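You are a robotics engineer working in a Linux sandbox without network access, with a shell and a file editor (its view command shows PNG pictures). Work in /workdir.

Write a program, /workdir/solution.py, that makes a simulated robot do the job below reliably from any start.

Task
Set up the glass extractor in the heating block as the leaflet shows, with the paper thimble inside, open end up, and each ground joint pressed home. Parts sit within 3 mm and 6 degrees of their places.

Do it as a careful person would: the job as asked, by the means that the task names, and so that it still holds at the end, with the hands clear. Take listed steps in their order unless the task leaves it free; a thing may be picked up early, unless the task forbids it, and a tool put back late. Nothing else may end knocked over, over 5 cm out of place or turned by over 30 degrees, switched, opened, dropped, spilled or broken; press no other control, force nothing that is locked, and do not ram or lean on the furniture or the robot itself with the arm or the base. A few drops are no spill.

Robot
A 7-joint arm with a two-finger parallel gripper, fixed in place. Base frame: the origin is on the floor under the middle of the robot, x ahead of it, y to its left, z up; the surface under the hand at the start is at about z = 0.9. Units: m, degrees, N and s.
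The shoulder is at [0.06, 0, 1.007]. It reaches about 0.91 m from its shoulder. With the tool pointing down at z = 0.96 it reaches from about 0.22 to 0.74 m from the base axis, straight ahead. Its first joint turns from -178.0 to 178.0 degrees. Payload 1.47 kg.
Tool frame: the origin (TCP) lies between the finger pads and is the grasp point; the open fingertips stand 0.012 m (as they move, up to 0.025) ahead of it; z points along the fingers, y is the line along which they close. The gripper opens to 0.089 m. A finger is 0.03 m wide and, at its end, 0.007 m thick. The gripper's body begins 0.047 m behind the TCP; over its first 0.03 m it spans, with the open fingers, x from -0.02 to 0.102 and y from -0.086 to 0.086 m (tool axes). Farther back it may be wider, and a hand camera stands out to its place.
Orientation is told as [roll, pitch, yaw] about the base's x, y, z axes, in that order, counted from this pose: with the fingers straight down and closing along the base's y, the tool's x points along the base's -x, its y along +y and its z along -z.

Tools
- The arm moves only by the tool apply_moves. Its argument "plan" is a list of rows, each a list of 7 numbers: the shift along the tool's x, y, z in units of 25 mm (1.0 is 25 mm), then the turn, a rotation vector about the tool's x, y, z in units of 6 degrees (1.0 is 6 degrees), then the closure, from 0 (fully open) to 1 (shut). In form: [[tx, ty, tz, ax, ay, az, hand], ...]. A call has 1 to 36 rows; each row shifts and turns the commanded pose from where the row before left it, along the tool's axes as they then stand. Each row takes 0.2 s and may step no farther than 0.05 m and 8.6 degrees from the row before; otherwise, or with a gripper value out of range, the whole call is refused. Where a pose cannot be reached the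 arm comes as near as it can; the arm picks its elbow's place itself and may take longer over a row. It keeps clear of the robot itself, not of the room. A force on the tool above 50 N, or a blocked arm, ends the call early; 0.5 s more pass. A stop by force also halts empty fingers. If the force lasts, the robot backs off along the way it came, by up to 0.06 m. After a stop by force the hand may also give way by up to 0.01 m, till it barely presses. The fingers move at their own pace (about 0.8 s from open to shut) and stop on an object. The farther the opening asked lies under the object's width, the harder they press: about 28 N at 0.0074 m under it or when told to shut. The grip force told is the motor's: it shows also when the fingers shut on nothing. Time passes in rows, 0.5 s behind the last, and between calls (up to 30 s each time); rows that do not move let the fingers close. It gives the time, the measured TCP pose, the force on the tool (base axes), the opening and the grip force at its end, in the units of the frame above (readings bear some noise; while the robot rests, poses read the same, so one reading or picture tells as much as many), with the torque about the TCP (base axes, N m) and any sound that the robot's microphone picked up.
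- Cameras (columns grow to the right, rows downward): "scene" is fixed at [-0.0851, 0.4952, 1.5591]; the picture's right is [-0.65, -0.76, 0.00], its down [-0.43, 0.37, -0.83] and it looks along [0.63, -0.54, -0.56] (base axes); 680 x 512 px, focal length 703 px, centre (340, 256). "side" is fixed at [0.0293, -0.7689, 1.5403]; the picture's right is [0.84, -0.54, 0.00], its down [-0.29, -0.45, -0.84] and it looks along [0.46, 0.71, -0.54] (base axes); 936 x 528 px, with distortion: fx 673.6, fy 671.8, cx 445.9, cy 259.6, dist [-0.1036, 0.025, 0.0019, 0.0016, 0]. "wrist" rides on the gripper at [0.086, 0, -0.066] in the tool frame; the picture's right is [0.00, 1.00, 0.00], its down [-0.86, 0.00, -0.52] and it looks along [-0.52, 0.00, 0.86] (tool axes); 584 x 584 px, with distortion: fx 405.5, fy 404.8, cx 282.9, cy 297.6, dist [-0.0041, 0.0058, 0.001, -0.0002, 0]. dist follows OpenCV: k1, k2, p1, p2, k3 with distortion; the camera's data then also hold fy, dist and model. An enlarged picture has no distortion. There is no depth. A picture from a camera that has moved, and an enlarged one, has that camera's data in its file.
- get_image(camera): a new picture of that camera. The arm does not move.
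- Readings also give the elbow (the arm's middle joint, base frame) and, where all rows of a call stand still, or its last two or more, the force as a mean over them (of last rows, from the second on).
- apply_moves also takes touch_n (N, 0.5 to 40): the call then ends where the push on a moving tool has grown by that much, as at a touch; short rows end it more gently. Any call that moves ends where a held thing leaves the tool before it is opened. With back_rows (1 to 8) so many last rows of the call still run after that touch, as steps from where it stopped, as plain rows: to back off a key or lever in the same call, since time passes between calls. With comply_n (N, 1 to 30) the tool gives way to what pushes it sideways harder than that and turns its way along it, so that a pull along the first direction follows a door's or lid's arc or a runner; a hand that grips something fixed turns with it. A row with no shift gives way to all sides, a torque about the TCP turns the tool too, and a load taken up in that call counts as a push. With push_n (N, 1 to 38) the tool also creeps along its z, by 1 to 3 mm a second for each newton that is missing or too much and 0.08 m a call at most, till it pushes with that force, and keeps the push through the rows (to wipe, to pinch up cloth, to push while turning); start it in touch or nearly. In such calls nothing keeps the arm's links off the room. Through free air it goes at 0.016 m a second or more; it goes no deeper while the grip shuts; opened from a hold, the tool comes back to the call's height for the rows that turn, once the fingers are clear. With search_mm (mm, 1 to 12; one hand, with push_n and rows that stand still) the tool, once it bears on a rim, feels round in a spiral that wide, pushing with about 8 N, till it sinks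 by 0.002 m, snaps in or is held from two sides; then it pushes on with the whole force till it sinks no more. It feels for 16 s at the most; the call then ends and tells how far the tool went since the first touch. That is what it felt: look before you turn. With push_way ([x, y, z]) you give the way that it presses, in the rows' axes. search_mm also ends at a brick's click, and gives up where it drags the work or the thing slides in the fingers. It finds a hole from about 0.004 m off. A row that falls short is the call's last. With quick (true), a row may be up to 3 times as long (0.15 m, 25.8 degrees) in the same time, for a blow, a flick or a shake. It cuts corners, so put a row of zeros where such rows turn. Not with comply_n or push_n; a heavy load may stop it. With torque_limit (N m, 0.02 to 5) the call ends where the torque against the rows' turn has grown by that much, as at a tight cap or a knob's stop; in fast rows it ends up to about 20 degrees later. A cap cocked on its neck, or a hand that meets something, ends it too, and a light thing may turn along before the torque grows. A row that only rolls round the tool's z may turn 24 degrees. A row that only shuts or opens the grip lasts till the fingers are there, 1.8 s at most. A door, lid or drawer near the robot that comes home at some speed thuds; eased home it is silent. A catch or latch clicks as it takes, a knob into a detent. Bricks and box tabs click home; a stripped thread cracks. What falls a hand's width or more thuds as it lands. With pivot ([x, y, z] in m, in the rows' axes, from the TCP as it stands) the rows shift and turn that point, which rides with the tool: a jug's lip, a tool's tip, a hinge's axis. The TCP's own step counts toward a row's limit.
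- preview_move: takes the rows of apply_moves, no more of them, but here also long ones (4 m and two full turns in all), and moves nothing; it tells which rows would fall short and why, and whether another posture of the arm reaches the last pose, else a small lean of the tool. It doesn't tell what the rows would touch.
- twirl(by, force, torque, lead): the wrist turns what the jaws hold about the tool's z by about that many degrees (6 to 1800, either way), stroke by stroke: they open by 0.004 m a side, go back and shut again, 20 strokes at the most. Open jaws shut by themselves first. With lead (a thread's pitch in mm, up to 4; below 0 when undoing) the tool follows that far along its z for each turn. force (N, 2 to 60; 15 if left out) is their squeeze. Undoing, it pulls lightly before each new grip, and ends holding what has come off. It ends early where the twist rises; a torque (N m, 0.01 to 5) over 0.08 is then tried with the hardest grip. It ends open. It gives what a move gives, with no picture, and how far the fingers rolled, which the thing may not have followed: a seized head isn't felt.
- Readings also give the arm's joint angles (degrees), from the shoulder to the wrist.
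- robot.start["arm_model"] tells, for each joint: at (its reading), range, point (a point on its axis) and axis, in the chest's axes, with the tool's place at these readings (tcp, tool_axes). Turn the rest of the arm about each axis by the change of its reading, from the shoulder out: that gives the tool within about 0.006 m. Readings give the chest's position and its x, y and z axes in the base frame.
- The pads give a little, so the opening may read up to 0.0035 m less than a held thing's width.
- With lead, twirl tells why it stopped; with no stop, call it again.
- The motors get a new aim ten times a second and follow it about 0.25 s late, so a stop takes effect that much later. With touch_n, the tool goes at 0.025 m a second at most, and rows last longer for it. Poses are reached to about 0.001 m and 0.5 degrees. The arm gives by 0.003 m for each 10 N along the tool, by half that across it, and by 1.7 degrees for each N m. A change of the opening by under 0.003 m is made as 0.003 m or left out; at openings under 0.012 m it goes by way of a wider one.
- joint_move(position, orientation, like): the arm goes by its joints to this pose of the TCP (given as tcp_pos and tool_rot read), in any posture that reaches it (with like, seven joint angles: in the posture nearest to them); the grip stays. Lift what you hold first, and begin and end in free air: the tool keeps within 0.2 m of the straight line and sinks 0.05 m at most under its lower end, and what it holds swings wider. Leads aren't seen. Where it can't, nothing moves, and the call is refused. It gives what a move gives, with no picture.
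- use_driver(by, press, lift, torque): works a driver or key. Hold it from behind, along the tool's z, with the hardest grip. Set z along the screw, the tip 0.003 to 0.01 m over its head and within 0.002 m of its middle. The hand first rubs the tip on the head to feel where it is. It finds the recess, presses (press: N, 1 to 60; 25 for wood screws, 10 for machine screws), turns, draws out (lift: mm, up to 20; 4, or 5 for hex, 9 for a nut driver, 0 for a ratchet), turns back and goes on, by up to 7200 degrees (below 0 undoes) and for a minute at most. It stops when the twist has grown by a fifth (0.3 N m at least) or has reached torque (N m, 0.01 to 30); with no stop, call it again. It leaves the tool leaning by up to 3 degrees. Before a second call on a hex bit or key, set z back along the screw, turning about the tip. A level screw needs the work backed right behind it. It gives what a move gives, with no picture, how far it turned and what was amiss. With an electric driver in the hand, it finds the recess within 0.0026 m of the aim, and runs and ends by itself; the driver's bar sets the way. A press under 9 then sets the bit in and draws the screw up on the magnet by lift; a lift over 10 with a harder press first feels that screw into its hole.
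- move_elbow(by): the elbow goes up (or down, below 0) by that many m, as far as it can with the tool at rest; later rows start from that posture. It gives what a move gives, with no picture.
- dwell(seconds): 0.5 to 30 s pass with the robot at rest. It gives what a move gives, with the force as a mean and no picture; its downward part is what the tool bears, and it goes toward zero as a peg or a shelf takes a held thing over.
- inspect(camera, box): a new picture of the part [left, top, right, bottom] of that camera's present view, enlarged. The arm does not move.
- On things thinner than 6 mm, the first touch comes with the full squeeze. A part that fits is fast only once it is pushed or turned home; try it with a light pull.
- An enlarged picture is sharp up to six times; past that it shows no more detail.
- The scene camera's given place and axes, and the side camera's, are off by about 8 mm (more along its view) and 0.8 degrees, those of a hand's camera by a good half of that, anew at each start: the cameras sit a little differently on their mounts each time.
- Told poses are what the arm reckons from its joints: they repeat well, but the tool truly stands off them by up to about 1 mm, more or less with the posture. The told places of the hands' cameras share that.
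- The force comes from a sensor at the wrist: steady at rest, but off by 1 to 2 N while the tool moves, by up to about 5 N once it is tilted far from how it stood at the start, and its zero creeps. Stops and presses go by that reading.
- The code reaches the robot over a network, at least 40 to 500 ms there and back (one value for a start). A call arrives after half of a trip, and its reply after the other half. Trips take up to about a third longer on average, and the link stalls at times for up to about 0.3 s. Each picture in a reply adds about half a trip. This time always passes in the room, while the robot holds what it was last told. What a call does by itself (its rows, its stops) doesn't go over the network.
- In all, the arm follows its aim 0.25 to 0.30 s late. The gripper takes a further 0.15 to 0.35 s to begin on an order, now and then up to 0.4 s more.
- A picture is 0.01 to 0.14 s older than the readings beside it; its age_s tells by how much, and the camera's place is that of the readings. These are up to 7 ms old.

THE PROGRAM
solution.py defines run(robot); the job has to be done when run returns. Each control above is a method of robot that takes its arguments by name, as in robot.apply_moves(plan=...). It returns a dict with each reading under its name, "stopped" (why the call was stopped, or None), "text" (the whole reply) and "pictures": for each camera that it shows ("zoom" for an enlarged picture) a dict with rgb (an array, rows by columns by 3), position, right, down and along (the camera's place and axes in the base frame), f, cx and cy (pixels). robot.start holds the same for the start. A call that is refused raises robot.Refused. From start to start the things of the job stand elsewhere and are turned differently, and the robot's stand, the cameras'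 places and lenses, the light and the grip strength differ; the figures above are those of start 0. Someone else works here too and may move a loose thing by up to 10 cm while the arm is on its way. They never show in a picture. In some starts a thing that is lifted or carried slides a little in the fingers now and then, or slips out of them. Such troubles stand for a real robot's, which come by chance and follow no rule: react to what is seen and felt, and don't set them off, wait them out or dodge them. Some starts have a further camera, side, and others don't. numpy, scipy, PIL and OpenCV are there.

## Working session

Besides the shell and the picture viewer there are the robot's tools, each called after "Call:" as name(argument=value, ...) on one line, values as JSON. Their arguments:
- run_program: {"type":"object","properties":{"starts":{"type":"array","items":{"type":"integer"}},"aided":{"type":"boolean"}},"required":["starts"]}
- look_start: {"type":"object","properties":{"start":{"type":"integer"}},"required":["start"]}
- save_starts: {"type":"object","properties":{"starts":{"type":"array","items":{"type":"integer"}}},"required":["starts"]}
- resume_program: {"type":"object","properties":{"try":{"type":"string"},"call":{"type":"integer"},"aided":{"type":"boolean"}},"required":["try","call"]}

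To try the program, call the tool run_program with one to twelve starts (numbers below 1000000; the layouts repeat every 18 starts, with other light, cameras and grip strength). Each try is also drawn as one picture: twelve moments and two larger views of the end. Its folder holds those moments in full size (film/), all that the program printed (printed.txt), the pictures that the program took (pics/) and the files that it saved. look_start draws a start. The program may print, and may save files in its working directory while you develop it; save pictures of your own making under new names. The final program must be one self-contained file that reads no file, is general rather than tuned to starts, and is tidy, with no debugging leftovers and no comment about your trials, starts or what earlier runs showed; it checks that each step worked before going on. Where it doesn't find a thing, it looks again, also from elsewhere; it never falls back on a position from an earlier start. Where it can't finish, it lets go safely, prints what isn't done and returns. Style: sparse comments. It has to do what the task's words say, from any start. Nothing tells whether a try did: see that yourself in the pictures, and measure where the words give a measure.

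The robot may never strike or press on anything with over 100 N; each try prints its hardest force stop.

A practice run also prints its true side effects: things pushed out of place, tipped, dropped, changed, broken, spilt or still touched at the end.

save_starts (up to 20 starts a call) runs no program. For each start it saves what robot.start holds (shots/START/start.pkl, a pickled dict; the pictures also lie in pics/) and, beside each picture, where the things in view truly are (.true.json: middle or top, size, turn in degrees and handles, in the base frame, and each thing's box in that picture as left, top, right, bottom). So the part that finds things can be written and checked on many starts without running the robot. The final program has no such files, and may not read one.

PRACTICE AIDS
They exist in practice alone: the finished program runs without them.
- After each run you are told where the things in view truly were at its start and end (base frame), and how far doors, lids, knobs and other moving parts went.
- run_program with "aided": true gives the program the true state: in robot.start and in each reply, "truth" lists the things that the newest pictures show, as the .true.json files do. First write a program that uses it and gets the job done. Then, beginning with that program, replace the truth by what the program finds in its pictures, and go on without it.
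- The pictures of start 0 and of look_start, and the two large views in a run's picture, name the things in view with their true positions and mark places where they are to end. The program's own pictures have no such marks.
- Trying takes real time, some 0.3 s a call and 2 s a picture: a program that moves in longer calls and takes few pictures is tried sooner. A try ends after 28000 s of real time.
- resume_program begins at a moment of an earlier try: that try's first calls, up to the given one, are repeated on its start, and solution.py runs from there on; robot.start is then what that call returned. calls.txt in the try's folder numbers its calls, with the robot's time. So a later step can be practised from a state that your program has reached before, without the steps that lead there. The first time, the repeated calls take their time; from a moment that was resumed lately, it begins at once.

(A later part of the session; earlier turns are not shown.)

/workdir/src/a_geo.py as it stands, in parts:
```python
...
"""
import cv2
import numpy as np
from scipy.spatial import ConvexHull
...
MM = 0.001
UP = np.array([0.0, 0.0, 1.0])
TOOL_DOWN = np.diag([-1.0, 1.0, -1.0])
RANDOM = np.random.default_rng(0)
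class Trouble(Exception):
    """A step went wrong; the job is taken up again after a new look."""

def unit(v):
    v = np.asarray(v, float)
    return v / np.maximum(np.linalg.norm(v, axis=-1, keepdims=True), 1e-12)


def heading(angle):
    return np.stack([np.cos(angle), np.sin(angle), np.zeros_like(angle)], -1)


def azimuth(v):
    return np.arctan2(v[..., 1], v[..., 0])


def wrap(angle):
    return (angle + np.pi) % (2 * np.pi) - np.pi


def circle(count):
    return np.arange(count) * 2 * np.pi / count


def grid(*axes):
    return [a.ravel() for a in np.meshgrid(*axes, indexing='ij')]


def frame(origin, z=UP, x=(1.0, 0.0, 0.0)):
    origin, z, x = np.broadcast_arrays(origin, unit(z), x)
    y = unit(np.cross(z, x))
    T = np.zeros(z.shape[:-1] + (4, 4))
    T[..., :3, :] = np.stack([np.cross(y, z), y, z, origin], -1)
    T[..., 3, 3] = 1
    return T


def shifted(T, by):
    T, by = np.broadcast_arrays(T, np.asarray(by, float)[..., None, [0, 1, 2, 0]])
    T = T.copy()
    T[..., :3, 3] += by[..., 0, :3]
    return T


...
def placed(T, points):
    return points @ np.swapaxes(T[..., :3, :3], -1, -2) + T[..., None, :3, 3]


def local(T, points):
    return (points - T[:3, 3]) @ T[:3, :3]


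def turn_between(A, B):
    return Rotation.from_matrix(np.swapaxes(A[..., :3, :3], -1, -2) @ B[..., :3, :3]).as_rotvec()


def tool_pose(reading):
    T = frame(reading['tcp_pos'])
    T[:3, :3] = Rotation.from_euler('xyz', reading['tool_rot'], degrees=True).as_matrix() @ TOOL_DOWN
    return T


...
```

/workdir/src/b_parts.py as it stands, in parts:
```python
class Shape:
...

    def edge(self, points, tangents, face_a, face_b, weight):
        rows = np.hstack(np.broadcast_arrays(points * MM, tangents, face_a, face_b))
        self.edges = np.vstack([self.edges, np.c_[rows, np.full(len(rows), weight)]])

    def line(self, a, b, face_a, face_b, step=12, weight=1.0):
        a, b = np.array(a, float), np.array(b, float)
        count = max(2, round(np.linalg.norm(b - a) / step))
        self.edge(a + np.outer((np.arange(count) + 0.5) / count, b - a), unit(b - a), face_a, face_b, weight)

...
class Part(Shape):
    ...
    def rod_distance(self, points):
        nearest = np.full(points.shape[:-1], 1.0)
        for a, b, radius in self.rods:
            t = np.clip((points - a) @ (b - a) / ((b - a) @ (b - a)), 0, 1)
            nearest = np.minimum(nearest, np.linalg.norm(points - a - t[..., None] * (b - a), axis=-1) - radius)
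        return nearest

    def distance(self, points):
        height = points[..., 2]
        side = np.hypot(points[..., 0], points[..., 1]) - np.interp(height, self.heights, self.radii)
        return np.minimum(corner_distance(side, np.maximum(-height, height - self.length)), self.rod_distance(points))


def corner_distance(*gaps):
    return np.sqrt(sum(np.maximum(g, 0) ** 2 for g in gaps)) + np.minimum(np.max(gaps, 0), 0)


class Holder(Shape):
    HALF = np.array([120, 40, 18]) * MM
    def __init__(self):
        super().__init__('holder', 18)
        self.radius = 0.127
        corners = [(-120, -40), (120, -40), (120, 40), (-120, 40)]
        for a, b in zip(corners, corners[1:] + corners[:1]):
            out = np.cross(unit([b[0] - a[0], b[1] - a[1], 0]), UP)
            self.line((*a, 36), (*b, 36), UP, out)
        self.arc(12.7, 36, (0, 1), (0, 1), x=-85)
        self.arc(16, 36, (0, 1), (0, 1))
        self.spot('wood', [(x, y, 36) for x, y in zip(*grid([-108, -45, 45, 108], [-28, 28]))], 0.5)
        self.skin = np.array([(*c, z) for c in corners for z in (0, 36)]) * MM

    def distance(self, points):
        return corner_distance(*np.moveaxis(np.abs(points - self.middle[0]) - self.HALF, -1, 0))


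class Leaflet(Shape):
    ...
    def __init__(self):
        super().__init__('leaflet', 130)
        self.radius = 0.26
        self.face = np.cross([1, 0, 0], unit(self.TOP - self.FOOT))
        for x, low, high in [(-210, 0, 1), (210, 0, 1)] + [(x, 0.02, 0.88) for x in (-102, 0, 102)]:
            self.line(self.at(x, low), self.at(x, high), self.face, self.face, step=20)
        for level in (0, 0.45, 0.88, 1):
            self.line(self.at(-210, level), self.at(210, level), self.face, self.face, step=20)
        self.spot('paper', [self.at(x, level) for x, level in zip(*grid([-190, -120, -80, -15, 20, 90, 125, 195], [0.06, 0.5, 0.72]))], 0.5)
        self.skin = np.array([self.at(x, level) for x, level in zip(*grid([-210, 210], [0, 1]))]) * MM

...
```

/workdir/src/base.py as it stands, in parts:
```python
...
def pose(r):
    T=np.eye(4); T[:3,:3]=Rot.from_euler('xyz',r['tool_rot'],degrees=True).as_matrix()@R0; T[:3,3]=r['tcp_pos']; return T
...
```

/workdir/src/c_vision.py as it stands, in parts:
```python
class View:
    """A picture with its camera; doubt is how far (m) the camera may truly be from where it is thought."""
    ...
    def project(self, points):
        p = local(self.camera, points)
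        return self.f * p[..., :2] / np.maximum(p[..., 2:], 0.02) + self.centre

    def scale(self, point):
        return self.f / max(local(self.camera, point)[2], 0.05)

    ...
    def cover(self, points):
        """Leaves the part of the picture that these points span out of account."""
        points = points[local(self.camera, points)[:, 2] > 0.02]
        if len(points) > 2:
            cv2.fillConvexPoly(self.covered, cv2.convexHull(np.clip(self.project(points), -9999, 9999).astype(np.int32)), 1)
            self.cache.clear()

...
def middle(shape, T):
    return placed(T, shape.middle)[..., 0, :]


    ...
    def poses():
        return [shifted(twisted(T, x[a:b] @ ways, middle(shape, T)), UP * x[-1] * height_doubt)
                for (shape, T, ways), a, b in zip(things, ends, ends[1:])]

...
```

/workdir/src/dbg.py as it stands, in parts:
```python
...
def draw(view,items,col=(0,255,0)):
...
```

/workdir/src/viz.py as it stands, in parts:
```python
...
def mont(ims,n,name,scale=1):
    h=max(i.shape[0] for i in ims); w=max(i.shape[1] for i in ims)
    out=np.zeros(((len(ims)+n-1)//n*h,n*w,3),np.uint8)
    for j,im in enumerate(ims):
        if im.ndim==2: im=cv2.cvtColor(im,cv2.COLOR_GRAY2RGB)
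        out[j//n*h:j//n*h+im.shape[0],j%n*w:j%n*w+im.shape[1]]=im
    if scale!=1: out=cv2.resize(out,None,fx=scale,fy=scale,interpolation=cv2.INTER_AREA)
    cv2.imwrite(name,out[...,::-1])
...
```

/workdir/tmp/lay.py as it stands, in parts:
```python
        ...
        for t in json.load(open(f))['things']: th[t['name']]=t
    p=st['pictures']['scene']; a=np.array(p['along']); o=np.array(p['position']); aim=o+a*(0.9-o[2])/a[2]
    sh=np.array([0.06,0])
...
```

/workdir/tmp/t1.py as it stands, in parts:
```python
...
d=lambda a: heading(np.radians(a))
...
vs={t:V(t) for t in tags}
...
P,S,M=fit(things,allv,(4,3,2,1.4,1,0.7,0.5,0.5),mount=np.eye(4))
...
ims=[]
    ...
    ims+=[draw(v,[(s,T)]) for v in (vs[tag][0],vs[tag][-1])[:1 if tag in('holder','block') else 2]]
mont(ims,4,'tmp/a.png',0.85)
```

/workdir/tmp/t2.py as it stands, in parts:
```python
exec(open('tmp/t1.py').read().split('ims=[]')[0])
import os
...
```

```bash
cd /workdir; cat > src/d_arm.py <<'E'
class Arm:
    """The arm's joints; postures and poses come in batches."""

    def __init__(self, start):
        model = start['arm_model']
        chest = np.array(start['chest axes'])
        self.points = np.array(model['point']) @ chest + start['chest position']
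        self.axes = unit(np.array(model['axis']) @ chest)
        to_zero = self.links(-np.radians([model['at']]))
        self.points, self.axes = (a[0] for a in self.joints(to_zero))
        self.tool = to_zero[0, 6] @ tool_pose(start)
        self.low, self.high = np.radians(model['range']).T + [[0.1], [-0.1]]
        self.low[1], self.high[3] = np.radians([-60, 136])

    def links(self, q):
        cross = np.cross(np.eye(3), self.axes[:, None])
        turn = np.eye(3) + np.sin(q)[..., None, None] * cross + (1 - np.cos(q))[..., None, None] * (cross @ cross)
        links = np.tile(np.eye(4), (len(q), 7, 1, 1))
        links[..., :3, :3] = turn
        links[..., :3, 3] = self.points - np.einsum('njab,jb->nja', turn, self.points)
        for j in range(1, 7):
            links[:, j] = links[:, j - 1] @ links[:, j]
        return links

    def joints(self, links):
        turn = links[..., :3, :3]
        return np.einsum('njab,jb->nja', turn, self.points) + links[..., :3, 3], np.einsum('njab,jb->nja', turn, self.axes)

    def tool_at(self, q):
        return self.links(q)[:, 6] @ self.tool

    def solve(self, goals, q, steps=25):
        """The postures next to q that give these tool poses, and whether they do."""
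        q, miss = np.clip(q, self.low, self.high), np.ones(len(q))
        busy = np.arange(len(q))
        for _ in range(steps):
            links = self.links(q[busy])
            (points, axes), now = self.joints(links), links[:, 6] @ self.tool
            turn = np.einsum('nab,nb->na', now[:, :3, :3], turn_between(now, goals[busy]))
            error = np.c_[goals[busy, :3, 3] - now[:, :3, 3], 0.3 * turn]
            miss[busy] = np.linalg.norm(error, axis=1)
            jacobian = np.concatenate([np.cross(axes, now[:, None, :3, 3] - points), 0.3 * axes], 2)
            ease = np.tile([1, 1, 0.6, 1, 1, 1, 1], (len(busy), 1))
            for _ in range(2):
                eased = jacobian * ease[..., None]
                step = ease * (eased @ np.linalg.solve(eased.transpose(0, 2, 1) @ eased + 3e-4 * np.eye(6), error[..., None]))[..., 0]
                ease = ease * np.where(step > 0, q[busy] < self.high, q[busy] > self.low)
            step *= 0.4 / np.maximum(np.abs(step).max(1, keepdims=True), 0.4)
            q[busy] = np.clip(q[busy] + step, self.low, self.high)
            busy = busy[miss[busy] > 0.0005]
            if not len(busy):
                break
        return q, miss < 0.001

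    def postures(self, goals):
        """Postures for these tool poses, each with the index of its pose."""
        wrist = goals[:, :3, 3] - 0.25 * goals[:, :3, 2] - self.points[0]
        index = np.flatnonzero(np.linalg.norm(wrist, axis=1) < 0.73)
        if not len(index):
            return np.zeros((0, 7)), index
        wrist = wrist[index]
        bend = np.arccos(np.clip(np.linalg.norm(wrist, axis=1) / 0.66, 0, 0.95))
        q = np.zeros((len(index), 7))
        q[:, 0], q[:, 1], q[:, 3] = azimuth(wrist), np.arccos(unit(wrist)[:, 2]) - bend - 0.25, 2.7 - 2 * bend
        basis = frame(0.0, self.axes[4], np.cross(self.axes[5], self.axes[4]))[:3, :3]
        rest = self.links(q)[:, 3, :3, :3].transpose(0, 2, 1) @ goals[index, :3, :3] @ self.tool[:3, :3].T
        q[:, 4:] = Rotation.from_matrix(basis.T @ rest @ basis).as_euler('ZYZ') * [1, 1, np.sign(self.axes[4] @ self.axes[6])]
        flipped = q * [1, 1, 1, 1, 1, -1, 1] + [0, 0, 0, 0, np.pi, 0, np.pi]
        index = np.tile(index, 2)
        q, found = self.solve(goals[index], wrap(np.vstack([q, flipped])))
        return q[found], index[found]

    def strain(self, q):
        """Grows as a posture gets awkward."""
        room = np.minimum(q - self.low, self.high - q)
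        return (0.4 * np.abs(q[:, 2]) + 0.15 * q[:, 4] ** 2 + 2.5 * np.maximum(0.3 - room, 0).sum(1)
                + 2 * np.maximum(0.35 - np.abs(q[:, 5]), 0))

    def bulk(self, q):
        """Tool poses, spheres round the forearm and the wrist, and the rods that the hand has to keep clear of."""
        links = self.links(q)
        points, axes = self.joints(links)
        wrist = points[:, 4]
        centres = ([wrist - back * axes[:, 4] for back in np.linspace(0.06, 0.34, 6)]
                   + [points[:, 3], points[:, 6], wrist + 0.04 * axes[:, 5], wrist - 0.04 * axes[:, 5]])
        rods = [(points[:, 0] - 0.3 * UP, points[:, 0], 0.1), (points[:, 0], points[:, 3], 0.08), (centres[5], wrist, 0.05)]
        return links[:, 6] @ self.tool, np.stack(centres, 1), rods


def tips_ahead(opening):
    return np.sqrt(0.055 ** 2 - (opening / 2 - 0.009) ** 2) - 0.030


FINGER = np.array([(x, y, 0, 0) for x, y in zip(*grid(np.linspace(-15, 15, 5), [0, 7]))]
                  + [(x, 0, -back, 0) for x, back in zip(*grid([-15, 15], [7, 14, 21, 28, 36, 45]))]
                  + [(x, r, -back, r) for back, r, count in ((5, 5, 4), (13, 7, 3), (23, 8.5, 3), (35, 10, 2), (52, 15, 1))
                     for x in np.linspace(r - 15, 15 - r, count)]) * MM
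PALM = np.array([(0, -25, -88, 24), (0, 0, -88, 24), (0, 25, -88, 24), (0, 0, -122, 46), (0, 0, -160, 52), (0, 0, -205, 56),
                 (-45, 0, -130, 36), (92, 0, -77, 28), (72, 0, -102, 18), (55, 0, -122, 18)]) * MM


def hand(opening):
    """Spheres (x, y, z, radius) that fill the hand, in the tool frame: one finger, the other, then the rest."""
    half = opening / 2
    finger = np.vstack([FINGER + [0, half, tips_ahead(opening), 0], (0, half + 0.024, -0.06, 0.02),
                        (0, half / 2 + 0.032, -0.085, 0.022), (0, half / 2 + 0.016, -0.05, 0.008)])
    return np.vstack([finger, finger * [1, -1, 1, 1], PALM])


class Bench:
    """Where the things are thought to be."""

    def __init__(self, arm):
        self.arm, self.poses, self.level, self.reach = arm, {}, 0.9, 0.86

    def gaps(self, points, without=()):
        """Distances to the nearest thing, exact up to some centimetres."""
        gap = np.minimum(points[..., 2] - self.level,
                         np.maximum(self.reach - np.hypot(points[..., 0], points[..., 1]), points[..., 2] - self.level - 0.45))
        for shape, T in self.poses.items():
            if shape not in without:
                near = ((points - middle(shape, T)) ** 2).sum(-1) < (shape.span + 0.08) ** 2
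                gap[near] = np.minimum(gap[near], shape.distance(local(T, points[near])))
        return gap

    def room(self, poses, spheres, without=()):
        return (self.gaps(placed(poses, spheres[..., :3]), without) - spheres[..., 3]).min(-1)

    def arm_room(self, q):
        tool, centres, rods = self.arm.bulk(q)
        spheres = hand(OPEN)
        spheres = spheres[(spheres[:, 3] > 0.006) & (spheres[:, 2] > -0.14)]
        own = [(rod_gap(placed(tool, spheres[:, :3]), a[:, None], b[:, None]) - spheres[:, 3]).min(1) - r for a, b, r in rods]
        return np.min([self.gaps(centres).min(1) - 0.065, *own], 0)

    def route(self, start, goal, load, carried=None):
        """Postures to pass so that the load's spheres touch nothing, and a carried axis leans no more than it must."""
        ends = np.array([start, goal])
        rise = np.r_[np.linspace(0, 0.25, 11), RANDOM.uniform(0, 0.3, 69)]
        shift = (RANDOM.normal(size=(80, 2, 3)) * np.maximum(np.arange(80) - 10, 0)[:, None, None] * 0.002).clip(-0.25, 0.25)
        tools = self.arm.tool_at(ends)
        height = tools[:, 2, 3]
        shift[..., 2] = np.maximum(shift[..., 2] + height.min() + rise[:, None] * 1.5 - height, 0)
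        vias = self.arm.solve(shifted(tools, shift).reshape(-1, 4, 4), np.tile(ends, (80, 1)), 12)[0].reshape(80, 2, 7)
        vias[0] = ends
        for via in vias:
            corners = np.vstack([start, via, goal])
            corners = corners[np.r_[True, np.abs(np.diff(corners, axis=0)).max(1) > 0.02]]
            corners = np.vstack([corners[:max(len(corners) - 1, 1)], goal])
            path = subdivided(corners, 0.03)
            tools = self.arm.tool_at(path)
            room = np.minimum(self.room(tools, load), self.arm_room(path) + 0.015)
            gone = np.linalg.norm(tools[:, None, :3, 3] - tools[[0, -1], :3, 3], axis=2)
            need = np.minimum((room[[0, -1]] - 0.002 + 0.15 * gone).min(1), 0.018)
            lean = np.zeros(2) if carried is None else np.arccos(np.clip(tools[:, 2, :3] @ carried, -1, 1))
            if (room >= need).all() and lean.max() < lean[[0, -1]].max() * 1.3 + 0.3:
                return subdivided(corners, np.array([0.9, 0.6, 0.9, 0.7, 1.1, 0.9, 2.2]))[1:]
        return None


def subdivided(corners, step):
    legs = [np.linspace(a, b, int(np.abs((b - a) / step).max()) + 2)[1:] for a, b in zip(corners, corners[1:])]
    return np.vstack([corners[0], *legs])

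E
python3 - <<'E'
s=open('/workdir/src/b_parts.py').read()
s=s.replace("""        nearest = np.full(points.shape[:-1], 1.0)
        for a, b, radius in self.rods:
            t = np.clip((points - a) @ (b - a) / ((b - a) @ (b - a)), 0, 1)
            nearest = np.minimum(nearest, np.linalg.norm(points - a - t[..., None] * (b - a), axis=-1) - radius)
        return nearest
""","""        return np.min([np.ones(points.shape[:-1])] + [rod_gap(points, a, b) - radius for a, b, radius in self.rods], 0)
""")
s=s.replace("""def corner_distance(*gaps):
    return np.sqrt(sum(np.maximum(g, 0) ** 2 for g in gaps)) + np.minimum(np.max(gaps, 0), 0)


""","")
s=s.replace("        self.radius = 0.127\n","").replace("        self.radius = 0.26\n","")
s=s.replace("""    def edge(self, points""","""    @property
    def span(self):
        return np.linalg.norm(self.skin - self.middle, axis=1).max()

    def edge(self, points""",1)
open('/workdir/src/b_parts.py','w').write(s)
s=open('/workdir/src/a_geo.py').read()
s=s.replace("""def tool_pose(reading):""","""def rod_gap(points, a, b):
    t = np.clip(((points - a) * (b - a)).sum(-1) / ((b - a) ** 2).sum(-1), 0, 1)
    return np.linalg.norm(points - a - t[..., None] * (b - a), axis=-1)


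def corner_distance(*gaps):
    return np.sqrt(sum(np.maximum(g, 0) ** 2 for g in gaps)) + np.minimum(np.max(gaps, 0), 0)


def tool_pose(reading):""")
s=s.replace("UP = np","OPEN = 0.089\nUP = np",1)
s=s.replace("""    origin, z, x = np.broadcast_arrays(origin, unit(z), x)""","""    origin, z, x = np.broadcast_arrays(origin, unit(z), x)""")
open('/workdir/src/a_geo.py','w').write(s)
E
cat > tmp/t3.py <<'E'
for f in ['a_geo','b_parts','c_vision','d_arm','dbg']: exec(open(f'/workdir/src/{f}.py').read())
st=pickle.load(open('shots/0/start.pkl','rb'))
arm=Arm(st); np.set_printoptions(precision=3,suppress=True,linewidth=150)
print(arm.points,arm.axes,arm.tool)
print(arm.tool_at(np.radians([st['joint angles']]))[0]-tool_pose(st))
for j4 in (120,130,136,145,157,165):
    p,a=arm.joints(arm.links(np.radians([[0,0,0,j4,0,0,0]]))); print(j4,np.linalg.norm(p[0,4]-p[0,0]).round(4),end='; ')
q=RANDOM.uniform(arm.low,arm.high,(6000,7)); q[:,2]*=0.1; q[:,0]*=0.4
T=arm.tool_at(q); ok=(T[:,2,2]<0)&(T[:,2,3]>0.9)&(np.hypot(T[:,0,3],T[:,1,3])>0.3)&(T[:,0,3]>0)
T=T[ok]; t=time.time(); Q,i=arm.postures(T); print(len(T),len(set(i)),len(i),time.time()-t,np.abs(Q[:,2]).mean())
b=Bench(arm); print(b.arm_room(np.radians([st['joint angles']])))
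for j6 in (100,120,135,150): print(j6,[b.arm_room(np.radians([[0,0,0,90,0,j6,j7]])).round(3)[0] for j7 in (0,90,175)])
E
python3 tmp/t3.py
```

```text
[[ 0.06  -0.     1.007]
 [ 0.06  -0.     1.007]
 [ 0.06  -0.     1.3  ]
 [ 0.113 -0.     1.3  ]
 [ 0.035 -0.     1.642]
 [ 0.035 -0.     1.642]
 [-0.041 -0.     1.739]] [[ 0.  0.  1.]
 [-0.  1.  0.]
 [ 0. -0.  1.]
 [-0.  1. -0.]
 [ 0.  0.  1.]
 [-0.  1.  0.]
 [ 0.  0.  1.]] [[-1.     0.001  0.001 -0.041]
 [-0.001 -1.    -0.    -0.   ]
 [ 0.001 -0.     1.     1.889]
 [ 0.     0.     0.     1.   ]]
[[-0.     0.001 -0.001 -0.   ]
 [ 0.001  0.     0.    -0.   ]
 [ 0.001  0.    -0.    -0.   ]
 [ 0.     0.     0.     0.   ]]
120 0.4314; 130 0.3879; 136 0.3604; 145 0.3175; 157 0.2578; 165 0.2167; 1238 1159 1726 0.19221711158752441 0.17289249097223833
[0.05]
100 [np.float64(0.035), np.float64(0.05), np.float64(0.05)]
120 [np.float64(0.031), np.float64(0.05), np.float64(0.05)]
135 [np.float64(0.019), np.float64(0.046), np.float64(0.031)]
150 [np.float64(-0.001), np.float64(0.028), np.float64(-0.006)]
```

```bash
cd /workdir; python3 - <<'E'
s=open('/workdir/src/d_arm.py').read()
s=s.replace("self.low[1], self.high[3] = np.radians([-60, 136])","self.low[[1, 3]] = np.radians([-60, 44])")
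s=s.replace("- bend - 0.25, 2.7 - 2 * bend","- bend - 0.2, 0.4 + 2 * bend")
s=s.replace(""" * [1, 1, np.sign(self.axes[4] @ self.axes[6])]""","")
open('/workdir/src/d_arm.py','w').write(s)
E
sed -i 's/(120,130,136,145,157,165)/(10,23,35,44,60)/' tmp/t3.py; python3 tmp/t3.py | tail -6
cat > tmp/t4.py <<'E'
exec(open('tmp/t1.py').read().split('ims=[]')[0])
T=P[1]; ims=[]
for v in vs['block']+[vs['cond'][-1]]:
    a,h=np.meshgrid(np.radians(np.arange(-50,50,0.1))+np.radians(-91-90),np.arange(46,0,-0.1)*MM)
    X=T[:3,3]+heading(a)*0.06+UP*h[...,None]
    uv=v.project(X).astype('f4'); im=cv2.remap(v.rgb,uv,None,cv2.INTER_CUBIC)
    for k in range(0,1000,100): cv2.line(im,(k,0),(k,20),(0,255,255)); cv2.putText(im,str(k//10-50),(k+2,30),0,0.4,(0,255,255))
    for k in range(10,460,50): cv2.line(im,(0,k),(999,k),(0,255,255)); cv2.putText(im,str((460-k)//10),(2,k-2),0,0.4,(0,255,255))
    ims.append(im)
st=pickle.load(open('shots/0/start.pkl','rb'))
v=View(st['pictures']['scene']); ims.append(cv2.resize(draw(v,[(LEAFLET,frame([0.733,0.06,0.9],UP,d(-90))),(BLOCK,T),(HOLDER,P[0])])[40:380,:450],None,fx=1.35,fy=1.35))
mont(ims,2,'tmp/a.png',0.9)
E
python3 tmp/t4.py
```

```text
10 0.6447; 23 0.6488; 35 0.6452; 44 0.6379; 60 0.6153; 1081 1081 1781 0.13077259063720703 0.07024902674164155
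[0.05]
100 [np.float64(0.035), np.float64(0.05), np.float64(0.05)]
120 [np.float64(0.031), np.float64(0.05), np.float64(0.05)]
135 [np.float64(0.019), np.float64(0.046), np.float64(0.031)]
150 [np.float64(-0.001), np.float64(0.028), np.float64(-0.006)]
6.505682706832886 [-0.23221806  1.77860946 -3.7989432 ] [ 0.194515   -0.00213162 -0.2246908 ]
```

View /workdir/tmp/a.png

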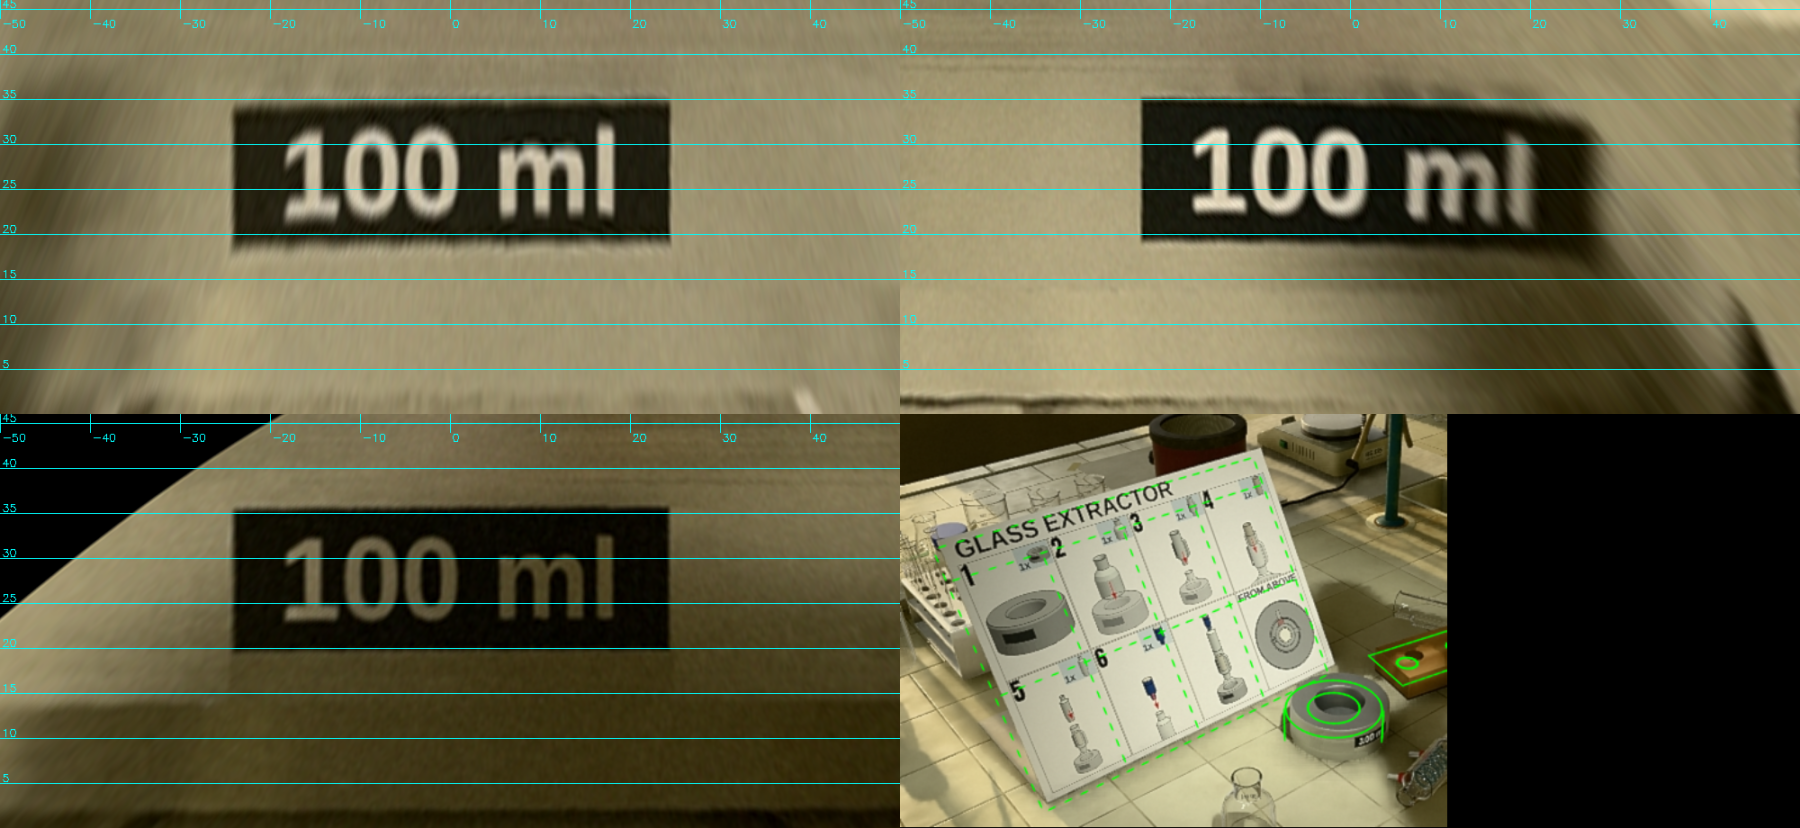

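```bash
cd /workdir
cat > src/e_robot.py <<'E'
class Worker:
    """Moves the arm among the known things and takes pictures."""

    def __init__(self, robot):
        self.robot, self.reading = robot, robot.start
        self.arm = Arm(robot.start)
        self.bench = Bench(self.arm)
        self.lens = View(robot.start['pictures']['wrist'])
        self.mount, self.mount_error = np.linalg.inv(self.tool) @ self.lens.told, np.eye(4)
        self.opening, self.held, self.in_hand, self.held_width = OPEN, None, None, 0.0

    @property
    def tool(self):
        return tool_pose(self.reading)

    @property
    def posture(self):
        return np.radians(self.reading['joint angles'])

    def load(self):
        if not self.held:
            return hand(self.opening)
        return np.vstack([hand(self.held_width), np.c_[placed(self.in_hand, self.held.skin), np.zeros(len(self.held.skin))]])

    def call(self, control, **arguments):
        self.reading = getattr(self.robot, control)(**arguments)
        if self.held and ('left the tool' in self.reading['text'] or self.reading['grip_width'] < self.held_width - 0.003):
            part, self.held = self.held, None
            self.bench.poses[part] = self.tool @ self.in_hand
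            raise Lost(part)
        return self.reading

    def rows(self, plan, **options):
        closure = 1 - self.opening / OPEN
        return self.call('apply_moves', plan=[[*map(float, row), float(closure)] for row in plan], **options)

    def set_opening(self, opening):
        self.opening = min(opening, OPEN)
        return self.rows(np.zeros((3, 6)))['grip_width']

    def slide(self, goal, step=0.02, **options):
        """Moves the tool in a straight line and tells whether it got there."""
        start = self.tool
        shift, turn = local(start, goal[:3, 3]), turn_between(start, goal)
        count = int(min(max(np.linalg.norm(shift) / step, np.linalg.norm(turn) / 0.1), 35)) + 1
        shifts = Rotation.from_rotvec(np.outer(np.arange(count), turn / count)).inv().apply(shift / count)
        self.rows(np.c_[shifts / 0.025, np.tile(np.degrees(turn) / 6 / count, (count, 1))], **options)
        return np.linalg.norm(self.tool[:3, 3] - goal[:3, 3]) < 0.0025

    def travel(self, goal, posture):
        """Goes to a tool pose round everything that is known, and tells whether it got there."""
        carried = self.in_hand[:3, 2] if self.held else None
        path = self.bench.route(self.posture, posture, self.load(), carried)
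        if path is None:
            return False
        for q, T in zip(path, [*self.arm.tool_at(path)[:-1], goal]):
            turn = Rotation.from_matrix(T[:3, :3] @ TOOL_DOWN).as_euler('xyz', degrees=True)
            try:
                self.call('joint_move', position=T[:3, 3].tolist(), orientation=turn.tolist(), like=np.degrees(q).tolist())
            except self.robot.Refused:
                return False
            if self.reading['stopped']:
                raise Trouble('the arm was stopped on its way')
            if np.abs(self.posture - q).max() > 0.5:
                return False
        return True

    def picture(self, centre=None, span=None):
        """The hand camera's whole view, or the part of it round a point."""
        size = self.lens.size
        box = [0, 0, *size]
        if centre is not None:
            self.lens.camera = self.tool @ self.mount
            half = np.clip(span * self.lens.scale(centre), size / 12, size / 2)
            at = np.clip(self.lens.project(centre), half, size - half)
            box = [*(at - half), *(at + half)]
        time.sleep(0.15)
        view = View(self.robot.inspect(camera='wrist', box=[int(b) for b in box])['pictures']['zoom'], self.mount_error)
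        for side in (1, -1):
            outline = FINGER_OUTLINE + [0, self.reading['grip_width'] / 2, tips_ahead(self.reading['grip_width'])]
            view.cover(placed(self.tool, outline * [1, side, 1]))
        return view

    def go_to_see(self, cameras, costs):
        """Takes the hand camera to the handiest of these poses and gives its index."""
        goals = cameras @ np.linalg.inv(self.mount)
        free = np.flatnonzero(np.isfinite(costs))
        free = free[self.bench.room(goals[free], self.load()) > 0.02]
        q, index = self.arm.postures(goals[free])
        index = free[index]
        if len(q):
            costs = costs[index] + self.arm.strain(q) + 0.25 * np.abs(q - self.posture) @ [1, 1, 1, 1, 0.8, 0.8, 0.4]
            costs[self.bench.arm_room(q) < 0.005] = np.inf
            for k in np.argsort(costs)[:8]:
                if np.isfinite(costs[k]) and self.travel(goals[index[k]], q[k]):
                    return index[k]
        raise Trouble('there is no place to look from')

    def close_ups(self, shape, T, count=2, dip=65, margin=0.025):
        """Pictures of a thing from several sides, looking down by about dip degrees."""
        centre, span = middle(shape, T), shape.span + margin
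        way, down, roll, distance = grid(circle(12), np.radians([25, 40, 52, 64, 76, 88]), circle(4), 0.11 + span * np.array([1.1, 1.6]))
        sight = heading(way) * np.cos(down)[:, None] - np.outer(np.sin(down), UP)
        right = Rotation.from_rotvec(sight * roll[:, None]).apply(heading(way + np.pi / 2))
        cameras = frame(centre - sight * distance[:, None], sight, right)
        marks = placed(T, shape.middle * [[0.4], [1], [2]])
        rays = marks[:, None] - sight[:, None, None] * np.linspace(0.01, 0.2, 14)[:, None]
        others = [s for s in self.bench.poses if s is shape or self.bench.poses[s][2, 3] < T[2, 3] - 0.005 and s.glass]
        hidden = (self.bench.gaps(rays, others).min(2) < 0.004).sum(1)
        costs = 1.5 * hidden + np.abs(np.degrees(down) - dip) / 25 + 4 * distance
        views = []
        for _ in range(count):
            k = self.go_to_see(cameras, costs)
            views.append(self.picture(centre, span))
            costs = costs + np.maximum(55 - np.degrees(np.arccos(np.clip(sight @ sight[k], -1, 1))), 0) / 6
        return views

    def overview(self):
        """Pictures from straight above, in an arc round the place that the scene camera looks at."""
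        scene = View(self.robot.start['pictures']['scene']).camera
        shoulder = self.arm.points[0] * [1, 1, 0]
        ahead = azimuth(scene[:3, 3] + scene[:3, 2] * (self.bench.level - scene[2, 3]) / scene[2, 2] - shoulder)
        ways = ahead + np.radians([-39, -13, 13, 39])
        views = []
        for way in ways if self.posture[0] < ahead else ways[::-1]:
            out, roll = grid([0.53, 0.5, 0.46], np.radians([-90, -75, -105]))
            cameras = frame(shoulder + out[:, None] * heading(way) + UP * (self.bench.level + 0.43), -UP, heading(way + roll))
            self.go_to_see(cameras, -20 * out + np.abs(roll + np.pi / 2))
            views.append(self.picture())
        return views

E
python3 - <<'E'
s=open('/workdir/src/a_geo.py').read()
s=s.replace("import cv2\n","import time\n\nimport cv2\n")
s=s.replace('''def unit(v):''','''class Lost(Trouble):
    """A part left the fingers."""


def unit(v):''',1)
open('/workdir/src/a_geo.py','w').write(s)
s=open('/workdir/src/d_arm.py').read()
s=s.replace("PALM = ","FINGER_OUTLINE = np.array([(x, y, z) for x in (-17, 17) for y, z in ((-1.5, 2), (9, 2), (17, -10), (36, -55), (-1.5, -55))]) * MM\nPALM = ",1)
open('/workdir/src/d_arm.py','w').write(s)
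E
cat > src/x_collect.py <<'E'
import pickle
NAMES={'heating block':BLOCK,'extraction flask':FLASK,'paper thimble':THIMBLE,'extractor body':BODY,'coil condenser':CONDENSER,'drying tube':TUBE,'glassware holder':HOLDER,'leaflet':LEAFLET}
def true_pose(t):
    s=NAMES[t['name']]; c=np.array(t['centre']); x=heading(np.radians(t['yaw']))
    if t['tilt']<20:
        off={BODY:0.004*x,CONDENSER:0.0125*np.cross(UP,x)}.get(s,0)
        return frame(np.r_[c[:2],t['foot_top_z'][0]]-off,UP,x)
    z=np.cross(x,UP)
    return frame(c-z*s.length/2,z,x)
class Spy:
    def __init__(s,r): s.r=r; s.start=r.start; s.Refused=r.Refused; s.truth={t['name']:t for t in r.start.get('truth',[])}; s.pics=[]; s.tag='start'
    def __getattr__(s,n):
        def f(**k):
            try: out=getattr(s.r,n)(**k)
            except s.Refused as e: print('REFUSED',n,e,np.round(k.get('position',0),3),np.round(k.get('like',0))); raise
            for t in out.get('truth',[]) or []: s.truth[t['name']]=t
            if n=='joint_move':
                d=np.abs(np.array(out['joint angles'])-k['like']).max()
                if d>8 or out['stopped']: print('like off',round(d),np.round(k['like']),out['joint angles'],out['stopped'])
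            if n=='inspect': s.pics.append((s.tag,s.w.reading,out['pictures']['zoom'],dict(s.truth)))
            return out
        return f
def run(robot):
    spy=Spy(robot); w=Worker(spy); spy.w=w
    try:
        spy.tag='survey'; w.overview()
        for t in spy.truth.values(): w.bench.poses[NAMES[t['name']]]=true_pose(t)
        print(len(spy.truth),'known')
        for s,n,dip in((BLOCK,4,52),(HOLDER,2,65),(FLASK,2,65),(THIMBLE,2,65),(TUBE,2,65),(BODY,2,65),(CONDENSER,2,65)):
            spy.tag=s.name
            try: w.close_ups(s,w.bench.poses[s],n,dip)
            except Trouble as e: print(s.name,e)
    finally:
        pickle.dump((robot.start,spy.pics),open('log.pkl','wb'))
E
cat > build.sh <<'E'
cd /workdir/src; for f in "$@"; do cat $f.py; echo; done | cat -s | python3 -c "
import sys,re
s=sys.stdin.read()
s=re.sub(r'\n+(class |def )',r'\n\n\n\1',s)
s=re.sub(r'(\n    [^\n]*)\n\n([A-Z_]+(, [A-Z_]+)* = )',r'\1\n\n\n\2',s)
print(s.rstrip())" > ../solution.py
E
bash build.sh a_geo b_parts c_vision d_arm e_robot x_collect; python3 -c "import solution"
```

```text
(no output)
```

Call:
run_program(starts=[0,3], aided=true)

```text
start 0: the program ran to its end; ended at 81 s after 45 calls; force stops 0; side effects: none; picture: runs/012_start0/film.png
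truly, at the start (base frame, m): heating block middle [0.53, -0.064, 0.923], turned -91.0 degrees; extraction flask middle [0.454, 0.128, 0.942], turned 47.0 degrees; paper thimble middle [0.341, 0.145, 0.93], turned -100.0 degrees; extractor body middle [0.625, -0.334, 0.918], turned 114.0 degrees; coil condenser middle [0.404, -0.078, 0.915], turned 15.0 degrees; drying tube middle [0.521, -0.375, 0.948], turned -101.0 degrees; glassware holder middle [0.536, -0.297, 0.918], turned -101.0 degrees; leaflet middle [0.733, 0.06, 1.033], turned -90.0 degrees
truly, at the end (base frame, m): heating block middle [0.53, -0.064, 0.923], turned -91.0 degrees; extraction flask middle [0.454, 0.128, 0.942], turned 47.0 degrees; paper thimble middle [0.341, 0.145, 0.93], turned -100.0 degrees; extractor body middle [0.625, -0.334, 0.918], turned 114.0 degrees; coil condenser middle [0.404, -0.078, 0.915], turned 15.0 degrees; drying tube middle [0.521, -0.375, 0.948], turned -101.0 degrees; leaflet middle [0.733, 0.06, 1.033], turned -90.0 degrees; glassware holder middle [0.536, -0.297, 0.918], turned -101.0 degrees
truly, parts that move: jet pump knob turns from 0 (shut) to 180 (open) degrees: 0 at the start, 0 to 0 on the way, 0 at the end
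8 known
like off 11 [-39.  -1.   0. 101.   4.  75. 140.] [-27.6, -1.1, -10.9, 100.8, 4.2, 74.9, 140.6] None

start 3: the program ran to its end; ended at 68 s after 46 calls; force stops 0; side effects: none; picture: runs/012_start3/film.png
truly, at the start (base frame, m): heating block middle [0.372, -0.404, 0.923], turned -107.0 degrees; extraction flask middle [0.46, -0.251, 0.942], turned 115.0 degrees; paper thimble middle [0.563, -0.326, 0.93], turned 175.0 degrees; extractor body middle [0.114, -0.769, 0.918], turned -58.0 degrees; coil condenser middle [-0.015, -0.675, 0.915], turned -74.0 degrees; drying tube middle [0.072, -0.691, 0.948], turned -155.0 degrees
truly, at the end (base frame, m): heating block middle [0.372, -0.404, 0.923], turned -107.0 degrees; extraction flask middle [0.46, -0.251, 0.942], turned 115.0 degrees; paper thimble middle [0.563, -0.326, 0.93], turned 175.0 degrees; extractor body middle [0.114, -0.769, 0.918], turned -58.0 degrees; coil condenser middle [-0.015, -0.675, 0.915], turned -74.0 degrees; drying tube middle [0.072, -0.691, 0.948], turned -155.0 degrees; glassware holder middle [0.144, -0.657, 0.918], turned -155.0 degrees
truly, parts that move: jet pump knob turns from 0 (shut) to 180 (open) degrees: 0 at the start, 0 to 0 on the way, 0 at the end
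8 known
like off 15 [-26.  -1.  -0. 107.  -7.  75. -84.] [-40.9, -1.2, 14.9, 106.6, -6.9, 75.1, -84.1] None
```

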